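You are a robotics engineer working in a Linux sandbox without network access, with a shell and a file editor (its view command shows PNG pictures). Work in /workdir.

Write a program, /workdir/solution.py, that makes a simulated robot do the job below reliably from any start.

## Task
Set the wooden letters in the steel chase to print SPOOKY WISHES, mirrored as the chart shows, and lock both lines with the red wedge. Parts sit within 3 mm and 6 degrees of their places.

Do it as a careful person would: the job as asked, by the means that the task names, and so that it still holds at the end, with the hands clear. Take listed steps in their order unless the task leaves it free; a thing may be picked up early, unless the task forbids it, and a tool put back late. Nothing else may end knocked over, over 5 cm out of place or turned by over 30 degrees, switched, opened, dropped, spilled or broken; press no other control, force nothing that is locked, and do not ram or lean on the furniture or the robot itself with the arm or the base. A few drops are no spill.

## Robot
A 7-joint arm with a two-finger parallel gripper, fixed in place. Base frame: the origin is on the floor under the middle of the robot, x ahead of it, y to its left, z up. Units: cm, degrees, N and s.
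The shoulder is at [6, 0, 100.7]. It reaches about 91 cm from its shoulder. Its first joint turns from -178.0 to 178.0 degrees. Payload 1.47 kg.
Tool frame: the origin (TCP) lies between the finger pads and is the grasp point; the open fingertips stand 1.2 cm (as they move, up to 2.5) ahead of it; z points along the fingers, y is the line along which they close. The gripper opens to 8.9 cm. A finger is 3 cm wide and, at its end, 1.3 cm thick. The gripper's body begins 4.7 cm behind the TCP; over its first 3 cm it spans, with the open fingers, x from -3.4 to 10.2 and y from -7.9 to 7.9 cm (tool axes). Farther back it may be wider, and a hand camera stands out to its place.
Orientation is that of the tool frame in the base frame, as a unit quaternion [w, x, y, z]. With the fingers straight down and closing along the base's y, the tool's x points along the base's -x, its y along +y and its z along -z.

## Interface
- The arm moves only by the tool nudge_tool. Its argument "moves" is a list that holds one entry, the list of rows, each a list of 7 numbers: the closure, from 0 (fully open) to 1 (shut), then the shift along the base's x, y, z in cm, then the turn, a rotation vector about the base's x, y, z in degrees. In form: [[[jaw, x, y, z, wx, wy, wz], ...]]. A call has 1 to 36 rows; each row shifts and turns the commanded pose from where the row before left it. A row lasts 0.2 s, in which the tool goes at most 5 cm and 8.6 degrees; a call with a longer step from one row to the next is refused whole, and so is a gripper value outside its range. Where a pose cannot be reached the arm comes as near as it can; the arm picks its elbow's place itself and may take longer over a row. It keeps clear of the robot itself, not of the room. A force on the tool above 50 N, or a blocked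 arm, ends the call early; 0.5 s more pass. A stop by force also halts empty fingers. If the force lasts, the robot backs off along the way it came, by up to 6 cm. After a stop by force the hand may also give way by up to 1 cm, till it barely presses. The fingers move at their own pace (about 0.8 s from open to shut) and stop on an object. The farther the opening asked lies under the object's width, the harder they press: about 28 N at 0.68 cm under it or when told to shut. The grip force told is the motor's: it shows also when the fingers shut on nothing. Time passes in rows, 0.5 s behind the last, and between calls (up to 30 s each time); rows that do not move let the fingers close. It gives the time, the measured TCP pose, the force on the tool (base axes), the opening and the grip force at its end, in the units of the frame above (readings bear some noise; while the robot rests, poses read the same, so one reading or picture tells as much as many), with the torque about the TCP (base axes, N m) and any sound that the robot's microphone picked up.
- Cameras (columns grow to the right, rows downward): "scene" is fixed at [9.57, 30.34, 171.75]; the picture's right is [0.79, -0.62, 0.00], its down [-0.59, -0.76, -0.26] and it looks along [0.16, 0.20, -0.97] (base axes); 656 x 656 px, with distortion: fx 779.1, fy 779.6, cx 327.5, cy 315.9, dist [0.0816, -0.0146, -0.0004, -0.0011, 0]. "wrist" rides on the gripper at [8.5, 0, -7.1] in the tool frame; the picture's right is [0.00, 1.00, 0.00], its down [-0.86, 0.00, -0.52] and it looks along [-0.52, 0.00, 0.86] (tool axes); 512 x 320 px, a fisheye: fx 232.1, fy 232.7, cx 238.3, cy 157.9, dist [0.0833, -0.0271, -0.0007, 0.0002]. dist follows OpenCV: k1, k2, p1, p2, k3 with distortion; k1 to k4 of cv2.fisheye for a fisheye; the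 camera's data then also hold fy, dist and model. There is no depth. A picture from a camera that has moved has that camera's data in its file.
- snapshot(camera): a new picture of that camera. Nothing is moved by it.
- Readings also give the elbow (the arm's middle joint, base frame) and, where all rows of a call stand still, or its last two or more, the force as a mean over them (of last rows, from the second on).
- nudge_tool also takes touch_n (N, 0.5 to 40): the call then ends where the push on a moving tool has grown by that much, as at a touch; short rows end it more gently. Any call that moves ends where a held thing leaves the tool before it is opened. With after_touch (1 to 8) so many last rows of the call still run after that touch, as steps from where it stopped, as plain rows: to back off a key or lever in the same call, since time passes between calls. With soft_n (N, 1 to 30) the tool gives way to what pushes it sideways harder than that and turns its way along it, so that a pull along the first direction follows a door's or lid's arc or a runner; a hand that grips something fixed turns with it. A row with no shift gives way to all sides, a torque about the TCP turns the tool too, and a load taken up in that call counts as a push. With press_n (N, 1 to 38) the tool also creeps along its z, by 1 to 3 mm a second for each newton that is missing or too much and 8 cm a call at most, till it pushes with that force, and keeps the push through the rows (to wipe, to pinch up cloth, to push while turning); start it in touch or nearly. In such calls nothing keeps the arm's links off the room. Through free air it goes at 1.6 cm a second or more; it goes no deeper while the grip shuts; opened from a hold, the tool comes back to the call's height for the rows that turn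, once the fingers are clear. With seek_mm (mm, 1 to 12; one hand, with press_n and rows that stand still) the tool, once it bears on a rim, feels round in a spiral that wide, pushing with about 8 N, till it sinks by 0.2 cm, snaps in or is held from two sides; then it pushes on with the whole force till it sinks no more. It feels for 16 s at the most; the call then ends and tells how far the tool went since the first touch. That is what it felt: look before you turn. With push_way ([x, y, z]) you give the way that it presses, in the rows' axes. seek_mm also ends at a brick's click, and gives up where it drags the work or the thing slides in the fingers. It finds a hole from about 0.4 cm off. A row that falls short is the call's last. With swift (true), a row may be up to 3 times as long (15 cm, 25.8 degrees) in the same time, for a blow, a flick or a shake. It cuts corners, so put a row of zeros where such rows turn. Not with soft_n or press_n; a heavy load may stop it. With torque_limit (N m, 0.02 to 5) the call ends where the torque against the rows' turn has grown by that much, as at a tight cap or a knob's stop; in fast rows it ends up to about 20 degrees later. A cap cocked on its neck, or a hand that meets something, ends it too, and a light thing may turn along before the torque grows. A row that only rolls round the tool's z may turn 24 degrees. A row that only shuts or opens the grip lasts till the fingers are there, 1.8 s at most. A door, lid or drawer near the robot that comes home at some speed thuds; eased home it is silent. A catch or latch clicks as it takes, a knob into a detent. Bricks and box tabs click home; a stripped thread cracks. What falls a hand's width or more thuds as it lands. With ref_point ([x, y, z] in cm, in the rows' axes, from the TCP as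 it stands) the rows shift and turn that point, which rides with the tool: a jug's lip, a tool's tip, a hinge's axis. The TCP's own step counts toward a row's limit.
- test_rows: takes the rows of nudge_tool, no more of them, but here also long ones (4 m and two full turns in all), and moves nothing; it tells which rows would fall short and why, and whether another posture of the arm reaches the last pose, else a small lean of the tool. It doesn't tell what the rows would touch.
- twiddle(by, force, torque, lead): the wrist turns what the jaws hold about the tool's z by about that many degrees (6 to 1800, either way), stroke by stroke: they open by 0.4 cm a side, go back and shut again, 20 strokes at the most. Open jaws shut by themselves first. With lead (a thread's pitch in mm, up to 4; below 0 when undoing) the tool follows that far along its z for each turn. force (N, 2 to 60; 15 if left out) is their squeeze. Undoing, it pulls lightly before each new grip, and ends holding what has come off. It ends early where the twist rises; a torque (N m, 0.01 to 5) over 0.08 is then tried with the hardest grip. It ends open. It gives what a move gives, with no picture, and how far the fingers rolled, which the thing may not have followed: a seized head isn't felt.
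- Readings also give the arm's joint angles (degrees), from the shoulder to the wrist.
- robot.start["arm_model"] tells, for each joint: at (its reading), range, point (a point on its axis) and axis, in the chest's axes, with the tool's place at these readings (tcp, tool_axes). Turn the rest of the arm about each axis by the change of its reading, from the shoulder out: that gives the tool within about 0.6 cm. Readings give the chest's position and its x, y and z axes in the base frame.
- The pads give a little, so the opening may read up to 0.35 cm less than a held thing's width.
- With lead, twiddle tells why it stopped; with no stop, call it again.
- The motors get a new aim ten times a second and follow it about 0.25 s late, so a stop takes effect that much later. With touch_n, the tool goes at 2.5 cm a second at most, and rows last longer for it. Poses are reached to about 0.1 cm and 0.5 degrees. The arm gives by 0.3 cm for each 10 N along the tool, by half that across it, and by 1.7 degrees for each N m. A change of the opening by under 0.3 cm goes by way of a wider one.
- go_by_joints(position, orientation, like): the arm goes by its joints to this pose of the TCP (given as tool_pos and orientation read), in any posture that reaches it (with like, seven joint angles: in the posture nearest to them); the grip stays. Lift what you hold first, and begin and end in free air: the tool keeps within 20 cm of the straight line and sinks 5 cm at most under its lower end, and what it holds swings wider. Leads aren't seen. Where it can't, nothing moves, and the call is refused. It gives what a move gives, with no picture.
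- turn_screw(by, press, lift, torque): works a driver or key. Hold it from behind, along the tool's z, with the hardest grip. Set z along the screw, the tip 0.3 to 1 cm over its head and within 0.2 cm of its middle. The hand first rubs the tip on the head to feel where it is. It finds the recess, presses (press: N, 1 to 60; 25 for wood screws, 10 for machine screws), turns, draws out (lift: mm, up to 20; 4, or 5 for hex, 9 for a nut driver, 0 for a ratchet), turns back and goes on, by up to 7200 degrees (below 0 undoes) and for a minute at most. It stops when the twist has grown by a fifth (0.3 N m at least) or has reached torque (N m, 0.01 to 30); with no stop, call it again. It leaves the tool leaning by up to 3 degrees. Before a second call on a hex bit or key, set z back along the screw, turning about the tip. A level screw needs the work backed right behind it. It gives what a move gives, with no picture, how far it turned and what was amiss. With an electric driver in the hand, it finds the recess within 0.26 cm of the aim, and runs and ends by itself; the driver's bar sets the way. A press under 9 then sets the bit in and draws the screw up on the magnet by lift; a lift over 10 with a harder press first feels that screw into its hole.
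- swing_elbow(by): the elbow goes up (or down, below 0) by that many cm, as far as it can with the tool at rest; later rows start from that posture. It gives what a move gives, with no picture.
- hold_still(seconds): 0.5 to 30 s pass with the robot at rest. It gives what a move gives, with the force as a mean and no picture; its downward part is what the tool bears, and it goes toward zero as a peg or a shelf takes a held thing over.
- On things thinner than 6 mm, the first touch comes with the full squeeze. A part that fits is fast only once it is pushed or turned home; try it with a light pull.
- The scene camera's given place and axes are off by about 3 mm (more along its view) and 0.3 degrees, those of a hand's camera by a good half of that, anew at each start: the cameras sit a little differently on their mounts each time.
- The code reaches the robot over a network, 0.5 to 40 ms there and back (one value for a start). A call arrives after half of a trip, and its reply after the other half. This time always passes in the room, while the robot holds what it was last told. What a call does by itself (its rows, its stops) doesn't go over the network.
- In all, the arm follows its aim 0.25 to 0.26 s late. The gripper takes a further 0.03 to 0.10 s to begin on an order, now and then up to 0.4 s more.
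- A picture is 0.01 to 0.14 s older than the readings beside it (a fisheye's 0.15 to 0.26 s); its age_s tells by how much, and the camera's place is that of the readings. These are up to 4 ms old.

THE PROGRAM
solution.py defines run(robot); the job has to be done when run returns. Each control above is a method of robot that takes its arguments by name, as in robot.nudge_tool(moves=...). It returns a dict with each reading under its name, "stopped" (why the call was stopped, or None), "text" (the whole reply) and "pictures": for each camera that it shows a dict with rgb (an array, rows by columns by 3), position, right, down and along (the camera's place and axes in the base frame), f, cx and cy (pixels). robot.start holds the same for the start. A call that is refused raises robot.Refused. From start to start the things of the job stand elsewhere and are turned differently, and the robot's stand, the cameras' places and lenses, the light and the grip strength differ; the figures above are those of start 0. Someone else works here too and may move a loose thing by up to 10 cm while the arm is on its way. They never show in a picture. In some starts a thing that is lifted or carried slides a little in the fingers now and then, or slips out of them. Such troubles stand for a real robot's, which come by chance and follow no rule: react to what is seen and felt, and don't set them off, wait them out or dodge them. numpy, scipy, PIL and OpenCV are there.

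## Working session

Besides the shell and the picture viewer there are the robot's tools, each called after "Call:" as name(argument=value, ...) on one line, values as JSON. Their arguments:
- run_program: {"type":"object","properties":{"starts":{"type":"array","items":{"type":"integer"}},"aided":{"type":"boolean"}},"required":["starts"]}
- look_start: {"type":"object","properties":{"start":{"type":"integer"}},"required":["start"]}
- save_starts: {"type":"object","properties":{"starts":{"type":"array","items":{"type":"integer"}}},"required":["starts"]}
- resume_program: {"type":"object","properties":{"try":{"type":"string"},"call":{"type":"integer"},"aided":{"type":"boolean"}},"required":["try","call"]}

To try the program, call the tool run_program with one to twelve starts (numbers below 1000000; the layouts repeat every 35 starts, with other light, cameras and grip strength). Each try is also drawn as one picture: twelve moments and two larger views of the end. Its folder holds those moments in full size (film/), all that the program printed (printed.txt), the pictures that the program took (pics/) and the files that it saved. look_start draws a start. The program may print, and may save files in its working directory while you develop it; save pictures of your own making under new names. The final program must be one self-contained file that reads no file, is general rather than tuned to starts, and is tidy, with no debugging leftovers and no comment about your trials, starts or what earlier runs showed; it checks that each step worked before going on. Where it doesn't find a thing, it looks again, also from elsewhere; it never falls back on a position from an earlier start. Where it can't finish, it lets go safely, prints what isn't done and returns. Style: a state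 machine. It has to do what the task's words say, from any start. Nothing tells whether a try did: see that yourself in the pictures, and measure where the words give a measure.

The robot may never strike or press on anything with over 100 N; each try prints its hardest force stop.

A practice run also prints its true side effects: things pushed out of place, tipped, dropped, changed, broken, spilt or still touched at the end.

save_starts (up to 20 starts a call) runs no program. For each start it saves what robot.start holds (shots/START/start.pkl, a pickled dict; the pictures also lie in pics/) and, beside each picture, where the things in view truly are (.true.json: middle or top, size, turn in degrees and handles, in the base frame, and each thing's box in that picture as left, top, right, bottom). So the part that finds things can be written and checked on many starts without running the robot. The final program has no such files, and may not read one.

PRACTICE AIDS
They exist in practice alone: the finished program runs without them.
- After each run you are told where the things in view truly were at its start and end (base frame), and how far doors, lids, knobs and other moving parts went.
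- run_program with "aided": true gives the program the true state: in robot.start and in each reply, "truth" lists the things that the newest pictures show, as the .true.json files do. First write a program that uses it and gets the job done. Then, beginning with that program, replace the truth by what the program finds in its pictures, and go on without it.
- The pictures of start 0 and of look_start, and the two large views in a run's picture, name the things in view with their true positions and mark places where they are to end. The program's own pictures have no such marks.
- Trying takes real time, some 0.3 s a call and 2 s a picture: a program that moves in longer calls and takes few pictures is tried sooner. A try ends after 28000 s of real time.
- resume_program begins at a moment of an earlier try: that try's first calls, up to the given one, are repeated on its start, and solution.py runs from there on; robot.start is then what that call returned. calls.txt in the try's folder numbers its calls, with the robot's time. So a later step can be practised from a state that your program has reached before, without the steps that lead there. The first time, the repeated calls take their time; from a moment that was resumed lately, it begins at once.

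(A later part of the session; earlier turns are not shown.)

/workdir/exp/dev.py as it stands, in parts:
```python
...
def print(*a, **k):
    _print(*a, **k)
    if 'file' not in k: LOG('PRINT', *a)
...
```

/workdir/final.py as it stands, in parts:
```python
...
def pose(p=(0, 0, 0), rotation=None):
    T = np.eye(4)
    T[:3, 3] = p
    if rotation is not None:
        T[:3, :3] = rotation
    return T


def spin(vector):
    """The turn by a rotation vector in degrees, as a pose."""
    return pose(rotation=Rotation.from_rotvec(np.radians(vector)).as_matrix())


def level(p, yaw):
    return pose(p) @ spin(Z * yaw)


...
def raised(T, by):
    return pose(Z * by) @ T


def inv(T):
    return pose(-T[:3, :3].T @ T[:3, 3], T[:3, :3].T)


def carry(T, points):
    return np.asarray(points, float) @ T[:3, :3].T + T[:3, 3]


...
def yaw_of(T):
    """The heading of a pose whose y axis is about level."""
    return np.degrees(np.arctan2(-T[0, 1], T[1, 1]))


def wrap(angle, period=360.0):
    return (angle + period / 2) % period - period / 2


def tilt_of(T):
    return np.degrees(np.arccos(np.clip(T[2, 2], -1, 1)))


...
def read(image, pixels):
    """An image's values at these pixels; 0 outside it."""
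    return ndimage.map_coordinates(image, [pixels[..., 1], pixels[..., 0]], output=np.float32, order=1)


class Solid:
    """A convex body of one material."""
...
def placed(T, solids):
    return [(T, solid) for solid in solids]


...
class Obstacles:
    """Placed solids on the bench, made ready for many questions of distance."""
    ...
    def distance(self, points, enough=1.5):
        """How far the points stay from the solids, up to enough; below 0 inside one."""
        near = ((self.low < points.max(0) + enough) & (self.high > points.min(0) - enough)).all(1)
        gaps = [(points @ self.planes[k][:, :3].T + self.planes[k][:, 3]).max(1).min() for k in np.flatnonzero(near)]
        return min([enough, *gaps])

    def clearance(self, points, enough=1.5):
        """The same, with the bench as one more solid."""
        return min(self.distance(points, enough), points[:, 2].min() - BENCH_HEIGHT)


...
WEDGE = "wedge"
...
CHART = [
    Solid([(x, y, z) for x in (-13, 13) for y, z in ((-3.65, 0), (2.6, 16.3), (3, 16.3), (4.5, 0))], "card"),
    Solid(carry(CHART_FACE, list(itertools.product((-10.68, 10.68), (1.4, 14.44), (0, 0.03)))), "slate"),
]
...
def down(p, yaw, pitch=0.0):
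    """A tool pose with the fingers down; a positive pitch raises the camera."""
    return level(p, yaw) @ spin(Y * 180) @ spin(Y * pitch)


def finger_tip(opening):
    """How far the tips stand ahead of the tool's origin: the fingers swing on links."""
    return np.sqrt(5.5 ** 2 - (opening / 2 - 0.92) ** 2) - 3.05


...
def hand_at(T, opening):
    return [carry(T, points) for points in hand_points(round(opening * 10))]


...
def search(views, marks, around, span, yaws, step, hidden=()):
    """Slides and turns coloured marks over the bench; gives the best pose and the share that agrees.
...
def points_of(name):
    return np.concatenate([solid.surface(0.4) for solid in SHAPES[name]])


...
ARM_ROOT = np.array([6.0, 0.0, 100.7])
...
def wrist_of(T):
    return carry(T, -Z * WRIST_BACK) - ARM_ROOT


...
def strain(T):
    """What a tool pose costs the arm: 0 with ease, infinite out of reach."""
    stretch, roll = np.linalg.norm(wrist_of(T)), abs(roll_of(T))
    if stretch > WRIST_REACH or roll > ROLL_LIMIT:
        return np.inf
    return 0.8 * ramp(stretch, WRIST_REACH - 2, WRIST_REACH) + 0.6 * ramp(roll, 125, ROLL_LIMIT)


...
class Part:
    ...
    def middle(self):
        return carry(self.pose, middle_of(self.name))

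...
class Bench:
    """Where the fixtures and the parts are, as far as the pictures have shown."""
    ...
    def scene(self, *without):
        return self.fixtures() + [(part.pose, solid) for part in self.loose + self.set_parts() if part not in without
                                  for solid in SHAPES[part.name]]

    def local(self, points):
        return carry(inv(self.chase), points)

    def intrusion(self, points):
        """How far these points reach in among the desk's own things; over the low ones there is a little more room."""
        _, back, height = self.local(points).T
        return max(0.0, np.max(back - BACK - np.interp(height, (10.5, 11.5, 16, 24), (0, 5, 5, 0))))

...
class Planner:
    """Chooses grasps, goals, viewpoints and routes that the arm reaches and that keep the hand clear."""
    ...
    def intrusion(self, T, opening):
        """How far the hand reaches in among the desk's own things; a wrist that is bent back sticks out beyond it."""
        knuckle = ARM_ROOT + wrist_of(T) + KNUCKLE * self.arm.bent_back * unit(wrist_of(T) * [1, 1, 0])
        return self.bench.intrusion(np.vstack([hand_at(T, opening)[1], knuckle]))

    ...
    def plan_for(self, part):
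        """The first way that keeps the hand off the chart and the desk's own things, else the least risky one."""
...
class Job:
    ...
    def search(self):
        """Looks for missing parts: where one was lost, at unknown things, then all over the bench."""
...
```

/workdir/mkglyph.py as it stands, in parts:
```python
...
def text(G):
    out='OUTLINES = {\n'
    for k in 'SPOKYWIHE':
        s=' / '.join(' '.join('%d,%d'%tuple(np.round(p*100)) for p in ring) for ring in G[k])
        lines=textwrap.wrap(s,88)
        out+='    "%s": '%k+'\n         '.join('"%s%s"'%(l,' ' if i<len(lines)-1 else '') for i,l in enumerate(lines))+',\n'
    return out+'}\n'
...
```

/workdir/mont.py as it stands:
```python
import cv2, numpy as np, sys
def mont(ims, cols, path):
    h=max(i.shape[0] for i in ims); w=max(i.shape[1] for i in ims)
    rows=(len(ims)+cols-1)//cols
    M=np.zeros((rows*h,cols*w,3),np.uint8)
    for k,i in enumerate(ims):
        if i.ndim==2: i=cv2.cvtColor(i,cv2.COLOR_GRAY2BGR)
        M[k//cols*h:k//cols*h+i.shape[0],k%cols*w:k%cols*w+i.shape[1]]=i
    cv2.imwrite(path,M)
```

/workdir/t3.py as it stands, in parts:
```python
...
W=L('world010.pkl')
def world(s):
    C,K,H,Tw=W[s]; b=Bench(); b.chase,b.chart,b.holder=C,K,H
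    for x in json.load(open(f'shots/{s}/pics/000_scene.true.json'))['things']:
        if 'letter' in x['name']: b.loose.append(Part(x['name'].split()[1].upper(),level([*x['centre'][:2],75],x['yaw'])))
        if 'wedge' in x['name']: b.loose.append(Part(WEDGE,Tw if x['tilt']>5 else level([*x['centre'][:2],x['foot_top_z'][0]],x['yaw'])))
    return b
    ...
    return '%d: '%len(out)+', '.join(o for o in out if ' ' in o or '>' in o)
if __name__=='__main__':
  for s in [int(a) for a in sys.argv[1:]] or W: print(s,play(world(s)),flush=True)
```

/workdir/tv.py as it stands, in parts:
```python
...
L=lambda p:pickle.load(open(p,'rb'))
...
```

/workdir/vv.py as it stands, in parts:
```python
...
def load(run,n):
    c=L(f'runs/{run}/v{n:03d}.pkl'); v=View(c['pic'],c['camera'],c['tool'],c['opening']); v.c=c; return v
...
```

View /workdir/m.png

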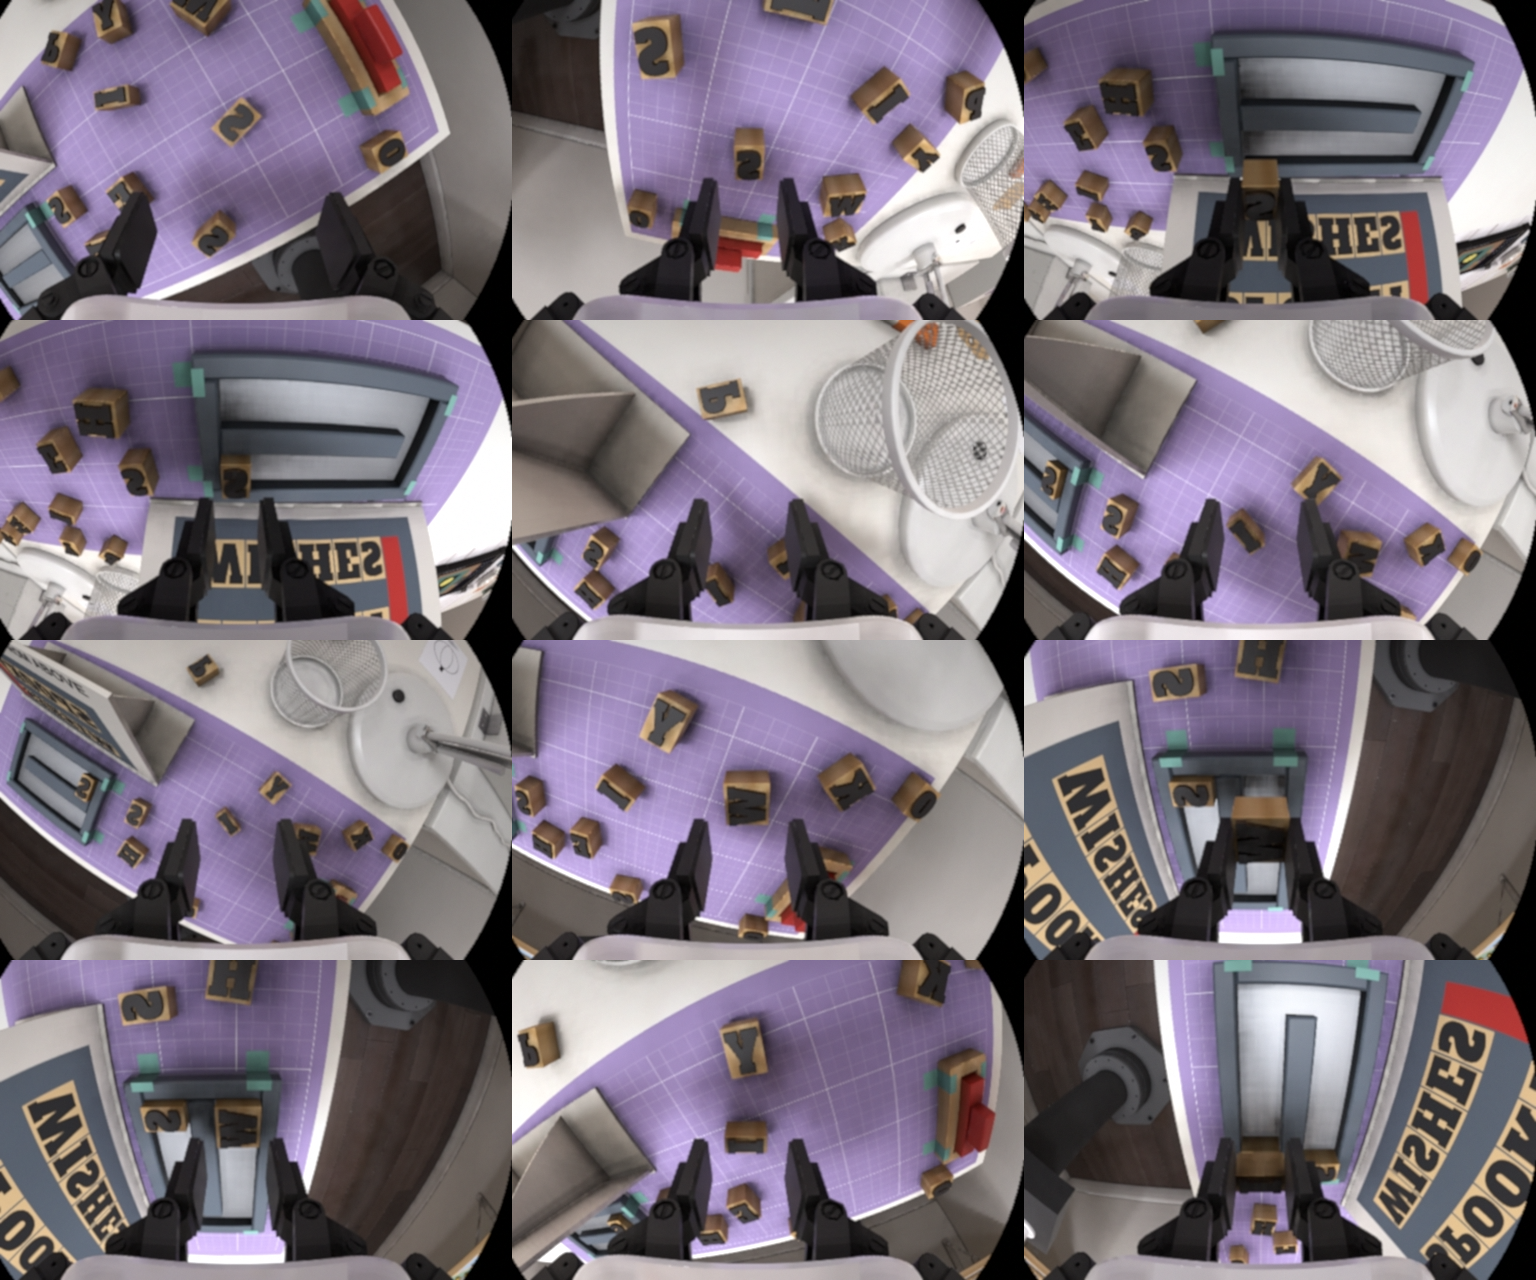

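```bash
cd /workdir && cat tv.py; python - <<'E'
from t3 import *
np.set_printoptions(suppress=True,precision=1)
seen={}
for s in range(35):
    C=W[s][0]
    for x in json.load(open(f'shots/{s}/pics/000_scene.true.json'))['things']:
        if 'letter' in x['name'] or 'wedge' in x['name']: continue
        seen.setdefault(x['name'],[]).append((*carry(inv(C),np.array(x['centre'])),wrap(x['yaw']-yaw_of(C)),*x['size']))
for k,v in seen.items():
    v=np.array(v); print(k,len(v),v.min(0),v.max(0))
print(np.array([[*carry(inv(W[s][0]),ARM_ROOT)[:2]] for s in range(35)]).T)
E
cat > t61.py <<'E'
from t3 import *
np.set_printoptions(suppress=True,precision=1)
def moved(s,rng):
    while True:
        b=world(s); part=b.loose[rng.integers(len(b.loose))]
        if part.name==WEDGE and part.pose[2,3]>75.2: continue
        a=rng.uniform(0,2*np.pi); d=rng.uniform(5,10)
        part.pose=pose([d*np.cos(a),d*np.sin(a),0])@part.pose@spin(Z*rng.uniform(-30,30))
        x,y,_=b.local(part.middle)
        if y<-5.5 or x>42 or np.hypot(x-22.5,y-23.6)<6 or np.hypot(x-36.5,y-24.5)<11.5: continue
        if Obstacles(b.scene(part)).distance(carry(raised(part.pose,.2),points_of(part.name)))<0.3: continue
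        return b,part
if __name__=='__main__':
    rng=np.random.default_rng(int(sys.argv[1])); out=[]; t0=time.time(); n=0
    while time.time()-t0<500:
        s=int(rng.integers(35)); b,part=moved(s,rng); n+=1
        x,y,_=b.local(part.middle); far=np.linalg.norm((part.middle-ARM_ROOT)[:2]); cd=Obstacles(placed(b.chart,CHART)).distance(part.middle[None],9)
        if y<12 and far<69 and cd>8: continue
        arm=NS(aim=b.chase@down([20,0,20],270,22),opening=4.,can_reach=lambda st:True,bent_back=False); P=Planner(arm,b)
        plan=P.plan_for(part)
        risk=None if not plan else P.intrusion(plan.pick,plan.opening)
        out.append((s,b,part,risk))
        if plan is None: print(s,part.name,'chase',np.array([x,y]),'chart',carry(inv(b.chart),part.middle)[:2],'far %.1f'%far,flush=True)
    print('samples',n,'planned',len(out),'none',sum(o[3] is None for o in out),'risky',sum(o[3] is not None and o[3]>1 for o in out))
    pickle.dump([(s,[(p.name,p.pose) for p in b.loose],b.loose.index(part),r) for s,b,part,r in out],open('mc%s.pkl'%sys.argv[1],'wb'))
E
OMP_NUM_THREADS=1 python t61.py 1 > a1.txt & OMP_NUM_THREADS=1 python t61.py 2 > a2.txt; wait; cat a1.txt a2.txt
```

```text
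import pickle,json,time,glob,sys
for f in sorted(glob.glob('src/[a-g]_*.py')): exec(compile(open(f).read(),f,'exec'))
from mont import mont
L=lambda p:pickle.load(open(p,'rb'))
def toolof(c):
    q=c['orientation']; return pose(c['tool_pos'],Rotation.from_quat([*q[1:],q[0]]).as_matrix())
def mkview(f,fix=np.eye(4)):
    c=L(f); T=toolof(c); o=c['opening'] or 8.9
    v=View(c,T@fix@inv(T)@camera_of(c),placed(T,finger_shape(o)+link_shape(o))); v.tool=T; v.c=c; v.opening=o; return v
def draw(v,items,z=2,crop=None):
    im=cv2.resize(np.clip(255*(v.rgb[:,:,::-1]/255)**.75,0,255).astype(np.uint8),None,fx=z,fy=z,interpolation=cv2.INTER_CUBIC)
    for T,solids,letter,others in items:
        if T is None: continue
        p,n,m=visible_edges(v,T,solids,letter,others)
        for u in v.project(carry(T,p)): cv2.circle(im,(int((u[0]+.5)*z*16-8),int((u[1]+.5)*z*16-8)),14,(0,255,0),-1,cv2.LINE_AA,4)
    if crop: x,y,w,h=crop; im=im[int(y*z):int((y+h)*z),int(x*z):int((x+w)*z)]
    return im
NOM=pose([8.48,0,-7.05],np.column_stack([Y,[-np.cos(np.radians(31.1)),0,-np.sin(np.radians(31.1))],[-np.sin(np.radians(31.1)),0,np.cos(np.radians(31.1))]]))
def mkview(f,fix=np.eye(4)):
    c=L(f); T=toolof(c); o=c['opening'] or 8.9
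    T[:3,3]=(T[:3,3]+(camera_of(c)@inv(NOM))[:3,3])/2
    v=View(c,T@fix@NOM,T,o); v.c=c; v.opening=o; return v
np.set_printoptions(suppress=True,precision=2,linewidth=150)
def ff(v):
    h=v.hand; v.hand=placed(v.tool,link_shape(v.opening))
    T,share=fit([v],v.tool,finger_shape(v.opening),(.3,.3,.3,0,0,0),others=(),axes=v.tool,reaches=(7,5,3,2)); v.hand=h
    return inv(T)@v.tool,shareTraceback (most recent call last):
  File "<stdin>", line 5, in <module>
KeyError: 0
Traceback (most recent call last):
  File "/workdir/t61.py", line 16, in <module>
    s=int(rng.integers(35)); b,part=moved(s,rng); n+=1
                                    ~~~~~^^^^^^^
  File "/workdir/t61.py", line 5, in moved
    b=world(s); part=b.loose[rng.integers(len(b.loose))]
  File "/workdir/t3.py", line 5, in world
    C,K,H,Tw=W[s]; b=Bench(); b.chase,b.chart,b.holder=C,K,H
             ~^^^
KeyError: 16
Traceback (most recent call last):
  File "/workdir/t61.py", line 16, in <module>
    s=int(rng.integers(35)); b,part=moved(s,rng); n+=1
                                    ~~~~~^^^^^^^
  File "/workdir/t61.py", line 5, in moved
    b=world(s); part=b.loose[rng.integers(len(b.loose))]
  File "/workdir/t3.py", line 5, in world
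    C,K,H,Tw=W[s]; b=Bench(); b.chase,b.chart,b.holder=C,K,H
             ~^^^
KeyError: 27
```

```bash
cd /workdir && python - <<'E'
from t3 import *
np.set_printoptions(suppress=True,precision=1)
WW=L('worlds.pkl'); A={**{k:v[:3] for k,v in W.items()},**{k:v[:3] for k,v in WW.items()}}
print(sorted(A))
seen={}
for s in A:
    C=A[s][0]
    for x in json.load(open(f'shots/{s}/pics/000_scene.true.json'))['things']:
        if 'letter' in x['name'] or 'wedge' in x['name']: continue
        seen.setdefault(x['name'],[]).append((*carry(inv(C),np.array(x['centre'])),wrap(x['yaw']-yaw_of(C)),*x['size']))
for k,v in seen.items():
    v=np.array(v); print(k,len(v),v.min(0),v.max(0))
print(np.array([[*carry(inv(A[s][0]),ARM_ROOT)[:2]] for s in A]).T)
print(np.array([carry(inv(A[s][0]),A[s][2][:3,3])[:2] for s in A]).T)
for s in range(35):
    t=json.load(open(f'shots/{s}/pics/000_scene.true.json'))['things']; n=[x['name'] for x in t]
    print(s,sum('letter' in x for x in n),'type chart' in n,'pen pot' in n,end=' | ')
E
```

```text
[0, 1, 2, 3, 4, 5, 6, 7, 8, 9, 10, 13, 15, 17, 19, 20, 22, 23, 25, 26, 29, 30, 31, 32, 33, 34]Traceback (most recent call last):
  File "<stdin>", line 10, in <module>
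KeyError: 'yaw'
```

```bash
cd /workdir && python - <<'E'
from t3 import *
np.set_printoptions(suppress=True,precision=1)
WW=L('worlds.pkl'); A={**{k:v[:3] for k,v in W.items()},**{k:v[:3] for k,v in WW.items()}}
seen={}
for s in A:
    C=A[s][0]
    for x in json.load(open(f'shots/{s}/pics/000_scene.true.json'))['things']:
        if 'letter' in x['name'] or 'wedge' in x['name'] or 'yaw' not in x: continue
        seen.setdefault(x['name'],[]).append((*carry(inv(C),np.array(x['centre'])),wrap(x['yaw']-yaw_of(C)),*x['size']))
for k,v in seen.items():
    v=np.array(v); print(k,len(v),v.min(0),v.max(0))
print(np.array([[*carry(inv(A[s][0]),ARM_ROOT)[:2]] for s in A]).T)
print(np.array([carry(inv(A[s][0]),A[s][2][:3,3])[:2] for s in A]).T)
for s in range(35):
    t=json.load(open(f'shots/{s}/pics/000_scene.true.json'))['things']; n=[x['name'] for x in t]
    print(s,sum('letter' in x for x in n),'type chart' in n,'pen pot' in n,end=' | ')
E
```

```text
type chart 7 [-12.   10.7   8.1 -13.1  26.    8.6  16.3] [ 0.6 15.9  8.1 19.9 26.   8.6 16.3]
pen pot 9 [  22.4   23.3    4.9 -180.     8.     8.     9.8] [ 22.7  23.8   4.9 179.9   8.    8.    9.8]
desk lamp 4 [  36.4   36.2   22.8 -180.    17.    37.4   45.6] [ 36.8  36.8  22.8 179.9  17.   37.4  45.6]
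[[ 25.3  46.1  35.3  40.1  35.   40.3  35.3  45.7  35.5  25.4  40.2  26.   30.3  30.4  30.1  30.3  25.2  30.2  30.2  30.6  40.2  45.3  35.4  40.3
   40.3  25.3]
 [-58.9 -47.4 -59.1 -49.3 -44.5 -54.1 -49.5 -53.7 -54.  -54.1 -44.2 -57.5 -59.  -59.3 -54.3 -44.3 -44.1 -49.2 -54.3 -53.9 -54.3 -44.  -49.2 -49.1
  -54.  -44.3]]
[[39.4 39.5 39.6 39.4 39.5 39.4 39.5 39.4 39.5 39.5 39.4 39.5 39.5 39.5 39.6 39.5 39.5 39.5 39.5 39.6 39.6 39.5 39.6 39.5 39.5 39.6]
 [ 1.7  1.7  1.6  1.5  1.4  1.7  1.4  1.9  1.8  1.7  1.7  1.6  1.8  1.6  1.5  1.5  1.6  1.6  1.6  1.8  1.5  1.7  1.7  1.7  1.7  1.7]]
0 12 False False | 1 12 False False | 2 12 False False | 3 12 True False | 4 12 False False | 5 12 False True | 6 12 True True | 7 12 False False | 8 12 False False | 9 12 True True | 10 12 True True | 11 12 True True | 12 12 False True | 13 12 False True | 14 12 False False | 15 12 False True | 16 12 False True | 17 12 False False | 18 12 True True | 19 12 False False | 20 12 True True | 21 12 False False | 22 12 False False | 23 12 False False | 24 12 True True | 25 12 False False | 26 12 True False | 27 12 True True | 28 12 False False | 29 12 False False | 30 12 False False | 31 12 True True | 32 12 False False | 33 12 False False | 34 12 False True | 
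```

View /workdir/runs/043_start426/pics/001_scene.png

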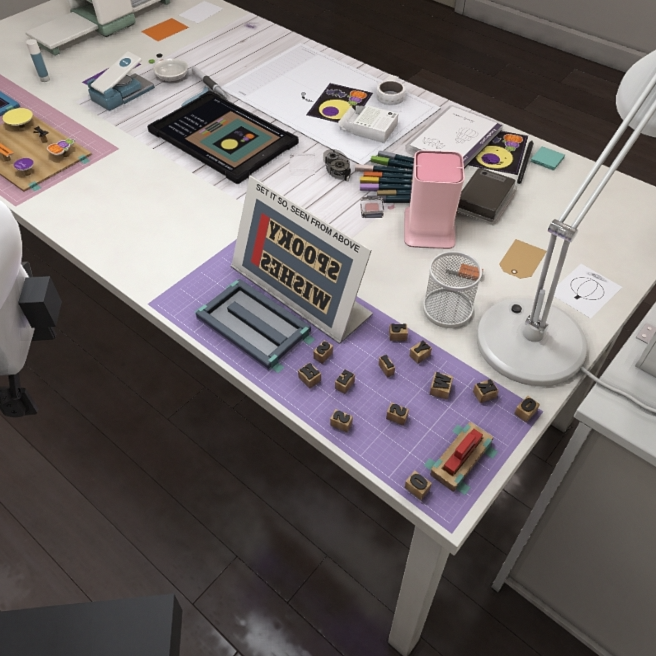

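```bash
cd /workdir && python - <<'E'
import re
s=open('t61.py').read()
s=s.replace("def moved(s,rng):","""WW=L('worlds.pkl'); KEYS=sorted({*W,*WW}); _w=world
def world(s):
    if s not in WW: return _w(s)
    b=Bench(); b.chase,b.chart,b.holder,loose=WW[s]; b.loose=[Part(n,T.copy()) for n,T,_ in loose]; return b
def moved(s,rng):""").replace("int(rng.integers(35))","int(rng.choice(KEYS))")
open('t61.py','w').write(s)
E
OMP_NUM_THREADS=1 python t61.py 1 > a1.txt & OMP_NUM_THREADS=1 python t61.py 2 > a2.txt; wait; cat a1.txt a2.txt | cut -c1-100 | head -150
```

```text
1 Y chase [ 7.3 19.9] chart [18.6  7.4] far 80.8
2 P chase [12.3 21.1] chart [13.7  6.9] far 82.2
7 H chase [ 1.7 16.8] chart [15.   2.1] far 76.4
0 O chase [ 9.  15.9] chart [14.8  1.2] far 76.8
samples 243 planned 88 none 4 risky 12
10 H chase [ 0.3 16.8] chart [9.7 6.6] far 65.8
25 P chase [ 8.1 18. ] chart [12.5  8.5] far 77.0
4 P chase [12.4 22.7] chart [12.9  8. ] far 84.9
2 P chase [ 9.2 20.6] chart [10.6  6.5] far 82.3
samples 277 planned 92 none 4 risky 8
```

```bash
cd /workdir && cat > t62.py <<'E'
from t61 import *
def pot_of(b):
    ring=[(22.5+4*np.cos(a),23.55+4*np.sin(a),z) for a in np.radians(range(0,360,15)) for z in (0,9.8)]
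    return Obstacles([(b.chase,Solid(ring,'x'))])
def cases(kind):
    b=world(6); part=[p for p in b.loose if p.name=='P'][0]; part.pose=level([48.7,68.8,75],108)
    if kind=='none': yield 426,b,part
    for f in ('mc1.pkl','mc2.pkl'):
        for s,loose,i,r in L(f):
            if (r is None) if kind=='none' else (r is not None and r>1):
                b=world(s); b.loose=[Part(n,T) for n,T in loose]; yield s,b,b.loose[i]
if __name__=='__main__':
  for s,b,part in cases('none'):
    ob=Obstacles(b.scene(part)); pot=pot_of(b); out=[]; t0=time.time()
    for yaw in range(0,360,10):
        for pitch in (-45,-30,-20,-10,0,10,20,30,45,60,70):
            for roll in (-30,-20,-10,0,10,20,30):
                R=level([0,0,0],yaw)@spin(X*roll)@down([0,0,0],0,pitch)
                f=hand_at(R,4.0)[0]; tip=f[f[:,2]<f[:,2].min()+1.6]
                c=carry(R,[0,0,finger_tip(3)-.6]); low=carry(R,[[x,0,finger_tip(3)] for x in (-1.5,1.5)]); c=low[low[:,2].argmin()]*.6+c*.4
                T=pose([*(part.middle-c)[:2],75.2-f[:,2].min()])@R
                if not np.isfinite(strain(T)): continue
                fi,bo=hand_at(T,4.0); cl=min(ob.distance(fi,3),ob.clearance(bo,3))
                if cl>-1.5: out.append((cl,pot.distance(np.vstack([fi,bo]),5),yaw,wrap(yaw-yaw_of(part.pose),90),pitch,roll,np.linalg.norm(wrist_of(T))))
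    out=np.array(out).reshape(-1,7); print(s,part.name,carry(inv(b.chart),part.middle)[:2],'n',len(out),(out[:,0]>.4).sum(),'%.0fs'%(time.time()-t0))
    for lim in (0,10,20,30):
        o=out[abs(out[:,5])<=lim]
        if len(o): print('   roll<=',lim,(o[:,0]>.4).sum(),o[np.minimum(o[:,0],o[:,1]).argmax()])
E
python t62.py
```

```text
426 P [11.1  9.3] n 51 0 3s
   roll<= 0 0 [ -1.1  -3.5 290.    2.   60.    0.   70. ]
   roll<= 10 0 [ -0.6  -2.5 300.   12.   60.   10.   71.4]
   roll<= 20 0 [ -0.9  -1.2 130.   22.  -45.  -20.   70.8]
   roll<= 30 0 [ -1.   -0.9 200.    2.   10.  -30.   70.2]
1 Y [18.6  7.4] n 332 124 3s
   roll<= 0 10 [  1.3   2.2 260.   10.8  60.    0.   61.3]
   roll<= 10 33 [  2.    3.1 290.   40.8  30.   10.   70.2]
   roll<= 20 67 [  2.    2.9 120.  -39.2 -30.  -20.   68.2]
   roll<= 30 124 [  2.1   3.3 120.  -39.2 -30.  -30.   64.7]
2 P [13.7  6.9] n 102 0 3s
   roll<= 0 0 [ -0.9  -2.7 270.   37.7  70.    0.   64.3]
   roll<= 10 0 [ -1.   -1.7 260.   27.7  70.  -10.   62.5]
   roll<= 20 0 [ -1.   -1.  130.  -12.3 -30.  -20.   71.3]
   roll<= 30 0 [ -0.6  -0.   10.  -42.3 -10.   30.   70. ]
7 H [15.   2.1] n 324 2 4s
   roll<= 0 0 [ -0.1  -0.2 310.  -24.7  70.    0.   66.9]
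   roll<= 10 0 [  0.1   2.1 330.   -4.7  45.   10.   70.4]
   roll<= 20 1 [  0.1   3.  330.   -4.7  45.   20.   67.2]
   roll<= 30 2 [  0.1   3.3 150.   -4.7 -45.  -30.   64.2]
0 O [14.8  1.2] n 297 0 4s
   roll<= 0 0 [ -0.3  -0.5 310.    9.7  60.    0.   69.5]
   roll<= 10 0 [ -0.3   0.5 140.   19.7 -45.  -10.   69.7]
   roll<= 20 0 [ -0.2  -0.1 330.   29.7  45.   20.   69.6]
   roll<= 30 0 [ -0.1   1.1 330.   29.7  45.   30.   66.6]
10 H [9.7 6.6] n 246 1 7s
   roll<= 0 0 [-1.   5.  40.  34.8 10.   0.  69.2]
   roll<= 10 0 [ -0.3   5.  210.   24.8 -20.  -10.   70.3]
   roll<= 20 0 [ -0.    5.  220.   34.8 -20.  -20.   70.2]
   roll<= 30 1 [  0.6   5.  240.  -35.2   0.  -30.   66.4]
25 P [12.5  8.5] n 274 23 4s
   roll<= 0 2 [  0.1  -0.2 300.  -22.9  45.    0.   68.2]
   roll<= 10 5 [  0.2   0.1 310.  -12.9  45.   10.   67.9]
   roll<= 20 9 [  0.5   1.4 230.   -2.9  10.  -20.   71.3]
   roll<= 30 23 [  1.4   1.  210.  -22.9   0.  -30.   70.8]
4 P [12.9  8. ] n 61 0 2s
   roll<= 0 0 [ -0.5  -3.3 280.   26.5  60.    0.   69.7]
   roll<= 10 0 [ -0.8  -3.1 280.   26.5  60.   10.   67.7]
   roll<= 20 0 [ -0.6  -2.1 120.  -43.5 -45.  -20.   71.1]
   roll<= 30 0 [ -0.9  -0.3  20.   36.5 -20.   30.   70.4]
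2 P [10.6  6.5] n 0 0 3s
```

```bash
cd /workdir && python - <<'E'
import glob,re,os,numpy as np
for f in sorted(glob.glob('runs/*/log.txt')):
    L=open(f).read().split('\n')
    for i,l in enumerate(L):
        m=re.match(r'PRINT (approach|study): (\w+) is not where',l)
        if not m: continue
        n=m.group(2)
        bef=[x for x in L[:i] if x.startswith('  plan '+n+' ')]
        aft=[x for x in L[i:] if x.startswith('  plan '+n+' ')]
        k=sum(x.startswith('RELEASE') for x in L[:i]); tr=sum(x.startswith('PRINT') for x in L[:i])
        g=lambda x:re.search(r'\[(.*?)\] yaw (\S+)',x)
        a=g(bef[-1]); b=g(aft[0]) if aft else None
        pa=np.array(a.group(1).split(),float)
        if b:
            pb=np.array(b.group(1).split(),float); print(f.split('/')[1],n,'after',k,'parts, troubles before',tr,pa[:2],'->',pb[:2],'d %.1f'%np.linalg.norm(pa-pb),a.group(2),b.group(2))
        else: print(f,n,k,pa,'none')
E
ls -d runs/* | wc -l; ls -d runs/0[234]* | wc -l
```

```text
015_start15 S after 1 parts, troubles before 2 [6.24 1.95] -> [6.24 1.95] d 0.0 10.3 10.3
runs/015_start15/log.txt O 1 [6.06 1.88 1.65] none
015_start32 wedge after 13 parts, troubles before 4 [-10.53  -0.02] -> [-10.84   0.16] d 0.4 87.9 83.5
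026_start141 Y after 5 parts, troubles before 1 [34.57  4.15] -> [11.11 12.68] d 25.0 110.5 40.1
026_start150 W after 6 parts, troubles before 0 [15.68 -2.34] -> [19.57  6.02] d 9.2 158.3 157.9
031_start176 P after 1 parts, troubles before 0 [19.68 -4.34] -> [15.34  0.08] d 6.2 -40.7 -33.9
033_start242 O after 5 parts, troubles before 9 [-0.22  2.13] -> [14.89 -0.45] d 15.3 4.4 144.8
036_start303 Y after 5 parts, troubles before 0 [26.8  11.47] -> [32.94  4.22] d 9.5 -102.8 -121.3
036_start315 O after 3 parts, troubles before 7 [26.48  3.47] -> [26.01  3.74] d 2.2 148.2 149.0
036_start315 O after 3 parts, troubles before 8 [26.01  3.74] -> [20.58  0.72] d 6.2 149.0 149.3
039_start347 P after 1 parts, troubles before 0 [10.85 -1.96] -> [14.48  2.42] d 5.7 -15.2 -10.1
040_start385 S after 11 parts, troubles before 0 [27.63  0.03] -> [29.48  0.76] d 2.0 121.5 123.8
191
157
```

```bash
cd /workdir && cat > t63.py <<'E'
from t62 import *
for s,b,part in cases('none'):
    pot=pot_of(b); K=b.chart; row=[]
    for d in (2.5,4,8):
        b.chart=K@pose([-d,0,0])
        arm=NS(aim=b.chase@down([20,0,20],270,22),opening=4.,can_reach=lambda st:True,bent_back=False); P=Planner(arm,b)
        plan=P.plan_for(part)
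        row.append('none' if not plan else 'pot %.1f chart %.1f pitch %d'%(pot.distance(np.vstack(hand_at(plan.pick,plan.opening)),5),Obstacles(placed(b.chart,CHART)).distance(np.vstack(hand_at(plan.pick,plan.opening)),5),180-tilt_of(plan.pick)))
    print(s,part.name,row,flush=True)
print('risky')
for s,b,part in cases('risky'):
    pot=pot_of(b); arm=NS(aim=b.chase@down([20,0,20],270,22),opening=4.,can_reach=lambda st:True,bent_back=False); P=Planner(arm,b); plan=P.plan_for(part)
    H=np.vstack(hand_at(plan.pick,plan.opening))
    print(s,part.name,b.local(part.middle)[:2],'intr %.1f pot %.1f'%(P.intrusion(plan.pick,plan.opening),pot.distance(H,5)),flush=True)
E
cat > t64.py <<'E'
from t62 import *
for s,b,part in cases('none'):
    ob=Obstacles(b.scene(part)); pot=pot_of(b); res={}
    for op in (0,8.8):
      out=[]
      for yaw in range(0,360,10):
        for pitch in (-45,-30,-20,-10,0,10,20,30,45,60):
            for roll in (-40,-30,-20,-10,0,10,20,30,40):
                R=level([0,0,0],yaw)@spin(X*roll)@down([0,0,0],0,pitch)
                f=hand_at(R,op)[0]; c=f[f[:,2]<f[:,2].min()+.02].mean(0)
                T=pose(part.middle+Z*1.15-c)@R
                if not np.isfinite(strain(T)): continue
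                fi,bo=hand_at(T,op); cl=min(ob.distance(fi,3),ob.clearance(bo,3))
                if cl>-.5: out.append((cl,pot.distance(np.vstack([fi,bo]),5),yaw,pitch,roll,np.linalg.norm(wrist_of(T))))
      o=np.array(out).reshape(-1,6)
      print(s,part.name,op,(o[:,:2].min(1)>.4).sum(),o[np.minimum(o[:,0],o[:,1]).argmax()] if len(o) else '',flush=True)
E
OMP_NUM_THREADS=1 python t63.py > a1.txt & OMP_NUM_THREADS=1 python t64.py > a2.txt; wait; cat a1.txt a2.txt
```

```text
426 P ['pot -3.8 chart 1.0 pitch 59', 'pot -3.8 chart 1.3 pitch 59', 'pot 1.1 chart 2.0 pitch 59']
1 Y ['pot 4.0 chart 2.3 pitch 59', 'pot 4.0 chart 3.8 pitch 59', 'pot 4.0 chart 5.0 pitch 59']
2 P ['pot -3.3 chart 0.4 pitch 59', 'pot -3.3 chart 1.7 pitch 59', 'pot 3.0 chart 1.0 pitch 59']
7 H ['pot 5.0 chart 0.3 pitch 59', 'pot 5.0 chart 0.7 pitch 45', 'pot 5.0 chart 1.8 pitch 20']
0 O ['pot 3.8 chart 0.6 pitch 59', 'pot 3.2 chart 1.6 pitch 45', 'pot 5.0 chart 0.9 pitch 20']
10 H ['pot 5.0 chart 0.5 pitch 20', 'pot 4.3 chart 0.6 pitch 30', 'pot 5.0 chart 2.2 pitch 59']
25 P ['pot -0.4 chart 0.8 pitch 59', 'pot -0.4 chart 1.2 pitch 59', 'pot 5.0 chart 1.2 pitch 59']
4 P ['none', 'pot -1.9 chart 0.5 pitch 59', 'pot -1.9 chart 4.5 pitch 59']
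2 P ['none', 'none', 'pot 1.7 chart 1.2 pitch 59']
risky
0 I [14.1 23.5] intr 5.5 pot -1.2
31 S [12.8 21.3] intr 1.9 pot 1.1
34 Y [ 8.4 18.7] intr 2.1 pot 0.4
22 O [14.1 23.3] intr 3.0 pot -0.1
15 I [ 9.4 20.2] intr 4.0 pot 1.0
13 W [14.  19.4] intr 1.9 pot -0.8
34 Y [ 6.7 18.4] intr 1.3 pot 2.2
15 H [11.  20.8] intr 1.8 pot 2.2
7 H [ 9.1 26.2] intr 6.9 pot -0.8
29 K [13.8 14.5] intr 1.8 pot -0.2
4 H [20.6 16.1] intr 1.4 pot -0.2
32 S [13.2 23.3] intr 6.4 pot -2.4
15 H [ 5.5 17.5] intr 8.2 pot -0.4
5 S [ 5.3 18.5] intr 8.3 pot 0.3
1 Y [ 9.8 19.9] intr 5.2 pot -3.0
31 S [ 8.1 18.2] intr 5.0 pot -0.3
29 E [16.1 16.1] intr 2.0 pot -1.1
7 H [10.7 22.8] intr 2.3 pot 4.3
26 S [16.2 21. ] intr 3.0 pot -1.8
25 H [16.4 22.9] intr 4.5 pot -1.2
426 P 0 0 [ -0.5  -0.8 220.   20.  -40.   69.8]
426 P 8.8 0 [ -0.1  -0.9 300.   45.   30.   70. ]
1 Y 0 162 [  2.3   2.5 200.   10.  -30.   71.2]
1 Y 8.8 94 [  2.3   2.6 300.   30.   30.   69.9]
2 P 0 0 [ -0.1  -0.2 340.   20.   40.   69.5]
2 P 8.8 0 [ -0.5  -0.2 290.   45.   40.   66. ]
7 H 0 9 [  0.8   5.  270.   60.   10.   55. ]
7 H 8.8 26 [  1.2   3.4 290.   60.  -40.   64. ]
0 O 0 3 [  0.7   4.3 260.   60.   10.   55.1]
0 O 8.8 19 [  0.9   3.2  90.  -45.   40.   65.2]
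10 H 0 12 [  0.9   5.  270.   10.  -40.   71.1]
10 H 8.8 15 [  1.    1.  340.   60.   20.   71.2]
25 P 0 20 [  1.3   1.3 210.   10.  -40.   65.9]
25 P 8.8 8 [  1.1   0.6 310.   45.   30.   66.7]
4 P 0 0 [ -0.3  -0.3 350.   10.   40.   71.2]
4 P 8.8 0 [ -0.3  -1.5 290.   45.   30.   70.9]
2 P 0 0 
2 P 8.8 0 
```

```bash
cd /workdir && cmp solution.py solution_final_v2.py && echo same; diff -rq src src_041 && echo src same; cat src/d_find.py
```

```text
same
src same
# ---------------------------------------------------------------- finding things

def ring(x, y, z, step):
    """Points round a level rectangle with these half sides."""
    inner = grid((-x, x), (-y, y), z, step)
    sides = [inner[0] * [1, 0, 1] + s * y * Y for s in (-1, 1)] + [inner[:, 0] * [0, 1, 1] + s * x * X for s in (-1, 1)]
    return np.concatenate(sides)


def on_chart(*patches):
    return carry(CHART_FACE, np.concatenate([patch(xs, ys, 0, 2.0) for xs, ys in patches]))


CHASE_MARKS = (
    ("steel", ring(7.6, 4.45, RIM, 1.2)),
    ("steel", patch((-4.5, 6.6), (0, 0), RIM, 1.0)),
    ("pale", np.concatenate([patch((-5.5, 5.5), (y, y), 1.0, 1.0) for y, _ in LINES])),
    ("pale", patch((-6.1, -6.1), (-0.5, 0.5), 1.0, 0.5)),
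    ("mat", ring(9.8, 6.2, 0.5, 1.5)),
)
CHART_MARKS = (
    ("steel", on_chart(((-9, 9), (2.2, 2.2)), ((-6, 8), (7.8, 7.8)), ((9.8, 9.8), (2.2, 13.4)))),
    ("steel", on_chart(((-9, 9), (13.5, 13.5)), ((-9.9, -9.9), (2.2, 13.4)))),
    ("red", on_chart(((-8, -8), (3.8, 11.9)))),
    ("pale", on_chart(((-11.8, -11.8), (2.2, 13.4)), ((11.8, 11.8), (2.2, 13.4)), ((-10, 10), (0.7, 0.7)))),
)
HOLDER_MARKS = (
    *(("wood", patch((x, x), (-2.4, 2.4), 1.7, 0.6)) for x in (-1.45, 1.45)),
    *(("wood", patch((-0.8, 0.8), (y, y), 1.7, 0.4)) for y in (-4.5, 4.5)),
    ("mat", ring(2.9, 5.8, 0.5, 1.0)),
)
ON_BENCH = (1, 1, 0, 0, 0, 5)


def find_mat(views):
    """The middle and heading of the mat within reach, or None."""
    plane = grid((-85, 95), (-90, 90), BENCH_HEIGHT, 1.0)
    purple = np.max([view.sample(view.colours["mat"] * view.lit, plane) for view in views], 0) > 0.6
    purple = ndimage.binary_closing(ndimage.binary_opening(purple), iterations=5)
    labels, count = ndimage.label(ndimage.binary_opening(purple, iterations=3))
    if not count:
        return None
    nearness = np.linalg.norm(plane - views[0].eye, axis=2) ** -3 * (np.hypot(*plane[..., :2].T).T < 85)
    points = plane[labels == 1 + ndimage.sum(nearness, labels, range(1, count + 1)).argmax()]
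    middle, (length, width), heading = cv2.minAreaRect(np.float32(points[:, :2]))
    return level([*middle, BENCH_HEIGHT], heading + 90 * (length < width)) if len(points) > 200 else None


def find_chase(views, mat):
    T, score = search(views, CHASE_MARKS, mat, 40, range(0, 360, 5), 0.5)
    T, share = fit(views, T, CHASE, ON_BENCH, reaches=(7, 5, 3, 2))
    return T if score > 0.6 and share > 0.45 else None


def find_chart(views, chase):
    T, score = search(views, CHART_MARKS, chase @ pose(Y * 12), 22, range(-60, 61, 4), 0.5)
    T, share = fit(views, T, CHART, ON_BENCH, reaches=(8, 5, 3, 2))
    return T if score > 0.5 and share > 0.45 else None


def find_holder(views, chase, hidden):
    T, score = search(views, HOLDER_MARKS, chase @ pose(X * 25), 24, range(0, 180, 6), 0.4, hidden)
    T, share = fit(views, T, HOLDER, ON_BENCH, reaches=(8, 5, 3, 2))
    return T if score > 0.5 and share > 0.4 else None
```

```bash
cd /workdir && python - <<'E'
from PIL import Image, ImageDraw
S=[424,425,427,428,429,430,431,432,433,434]
import glob
m=Image.new('RGB',(512*3,320*4))
for i,s in enumerate(S):
    f=sorted(glob.glob(f'runs/043_start{s}/pics/*wrist.png'),key=lambda f:int(f.split('/')[-1].split('_')[0]))[-1]
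    im=Image.open(f).convert('RGB'); ImageDraw.Draw(im).text((240,4),str(s),fill=(255,255,0)); m.paste(im,(512*(i%3),320*(i//3)))
m.save('m.png')
E
for d in runs/04[123]_start4*; do cmp -s $d/solution.py solution.py || echo "differs $d"; done; ls -d runs/04[123]_start4* | wc -l
echo "slips:"; grep -lE "left the tool|has slipped" runs/04[123]_start4*/printed.txt | wc -l; grep -hvE "left the tool|has slipped|set and locked" runs/04[123]_start4*/printed.txt | sort | uniq -c; grep -l "set and locked" runs/04[123]_start4*/printed.txt | wc -l; grep -nE "open\(|pickle|truth" solution.py
```

```text
35
slips:
14
      1 Not finished. Set so far: S / WISHES; the wedge is not in.
      1 approach: P is not where it was seen
      2 approach: S is not where it was seen
      1 bring: there is no clear way for the hand
      1 grasp: the fingers did not close on K
      1 grasp: the fingers did not close on O
      1 no way was found to fetch P
      1 study: S is not where it was seen
34
```

View /workdir/m.png

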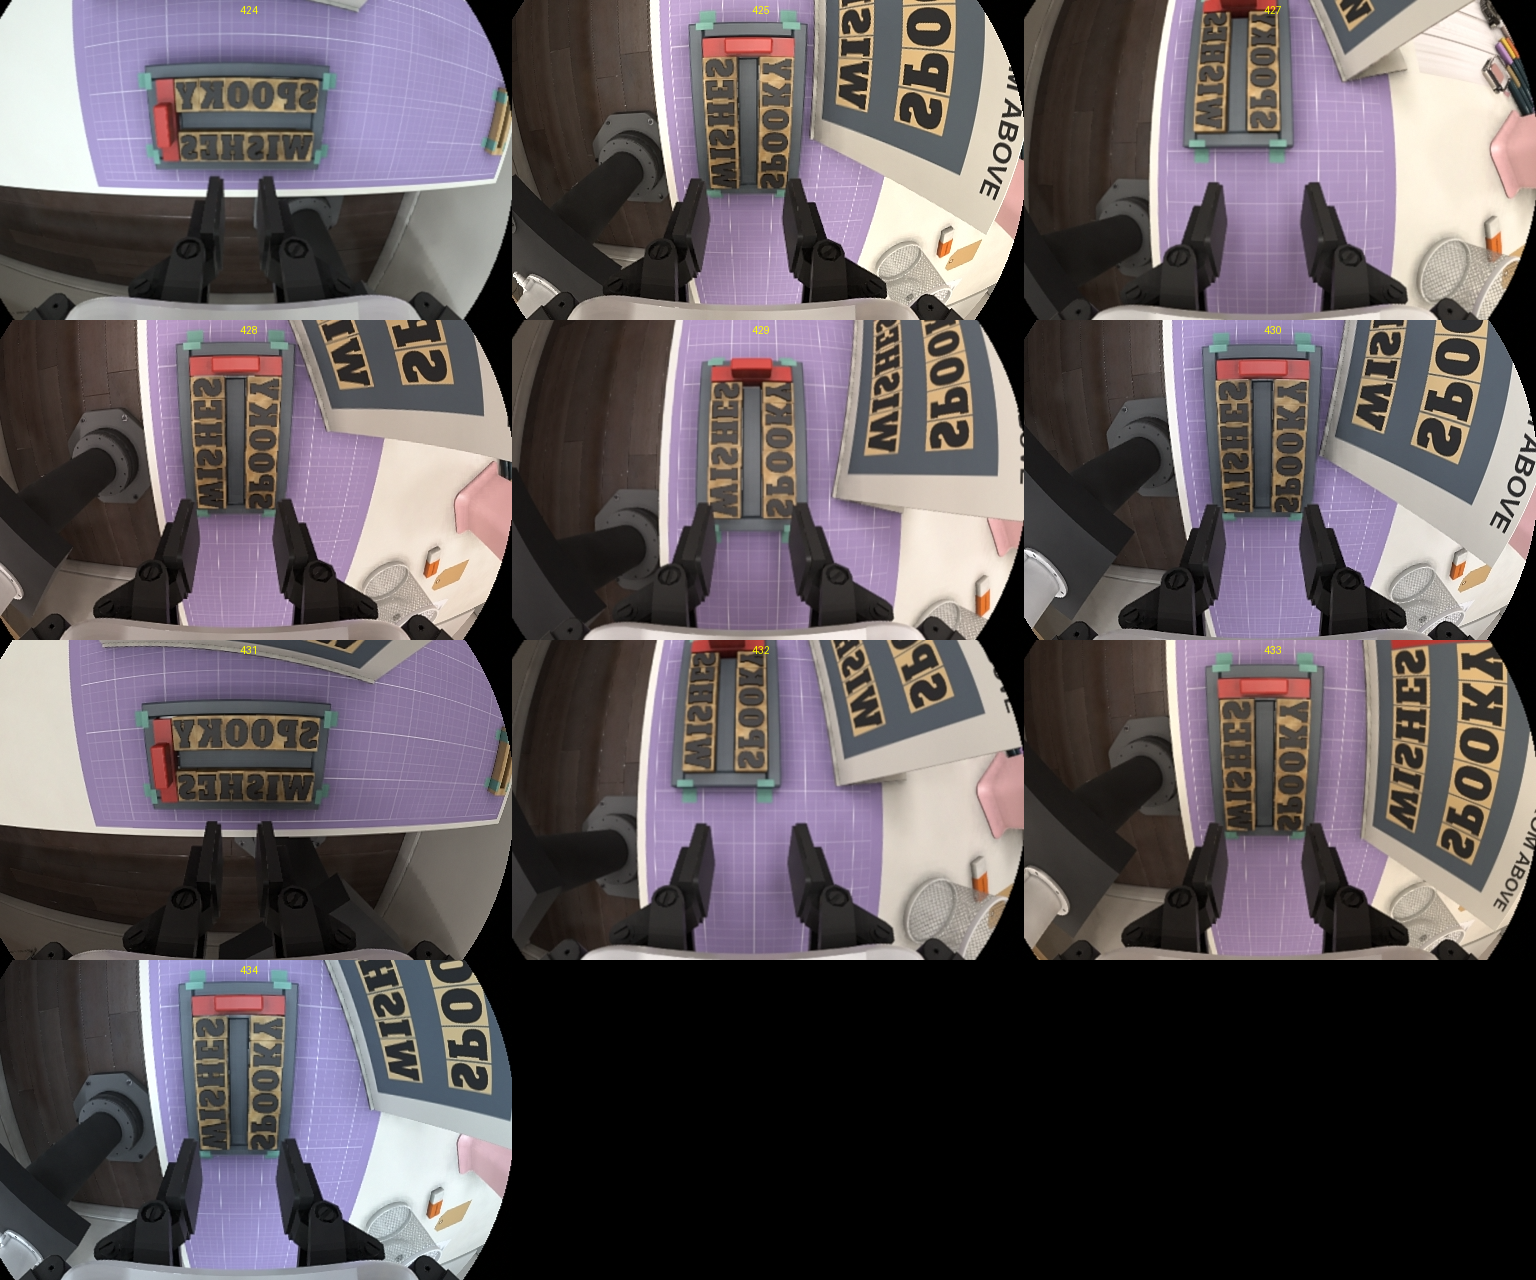

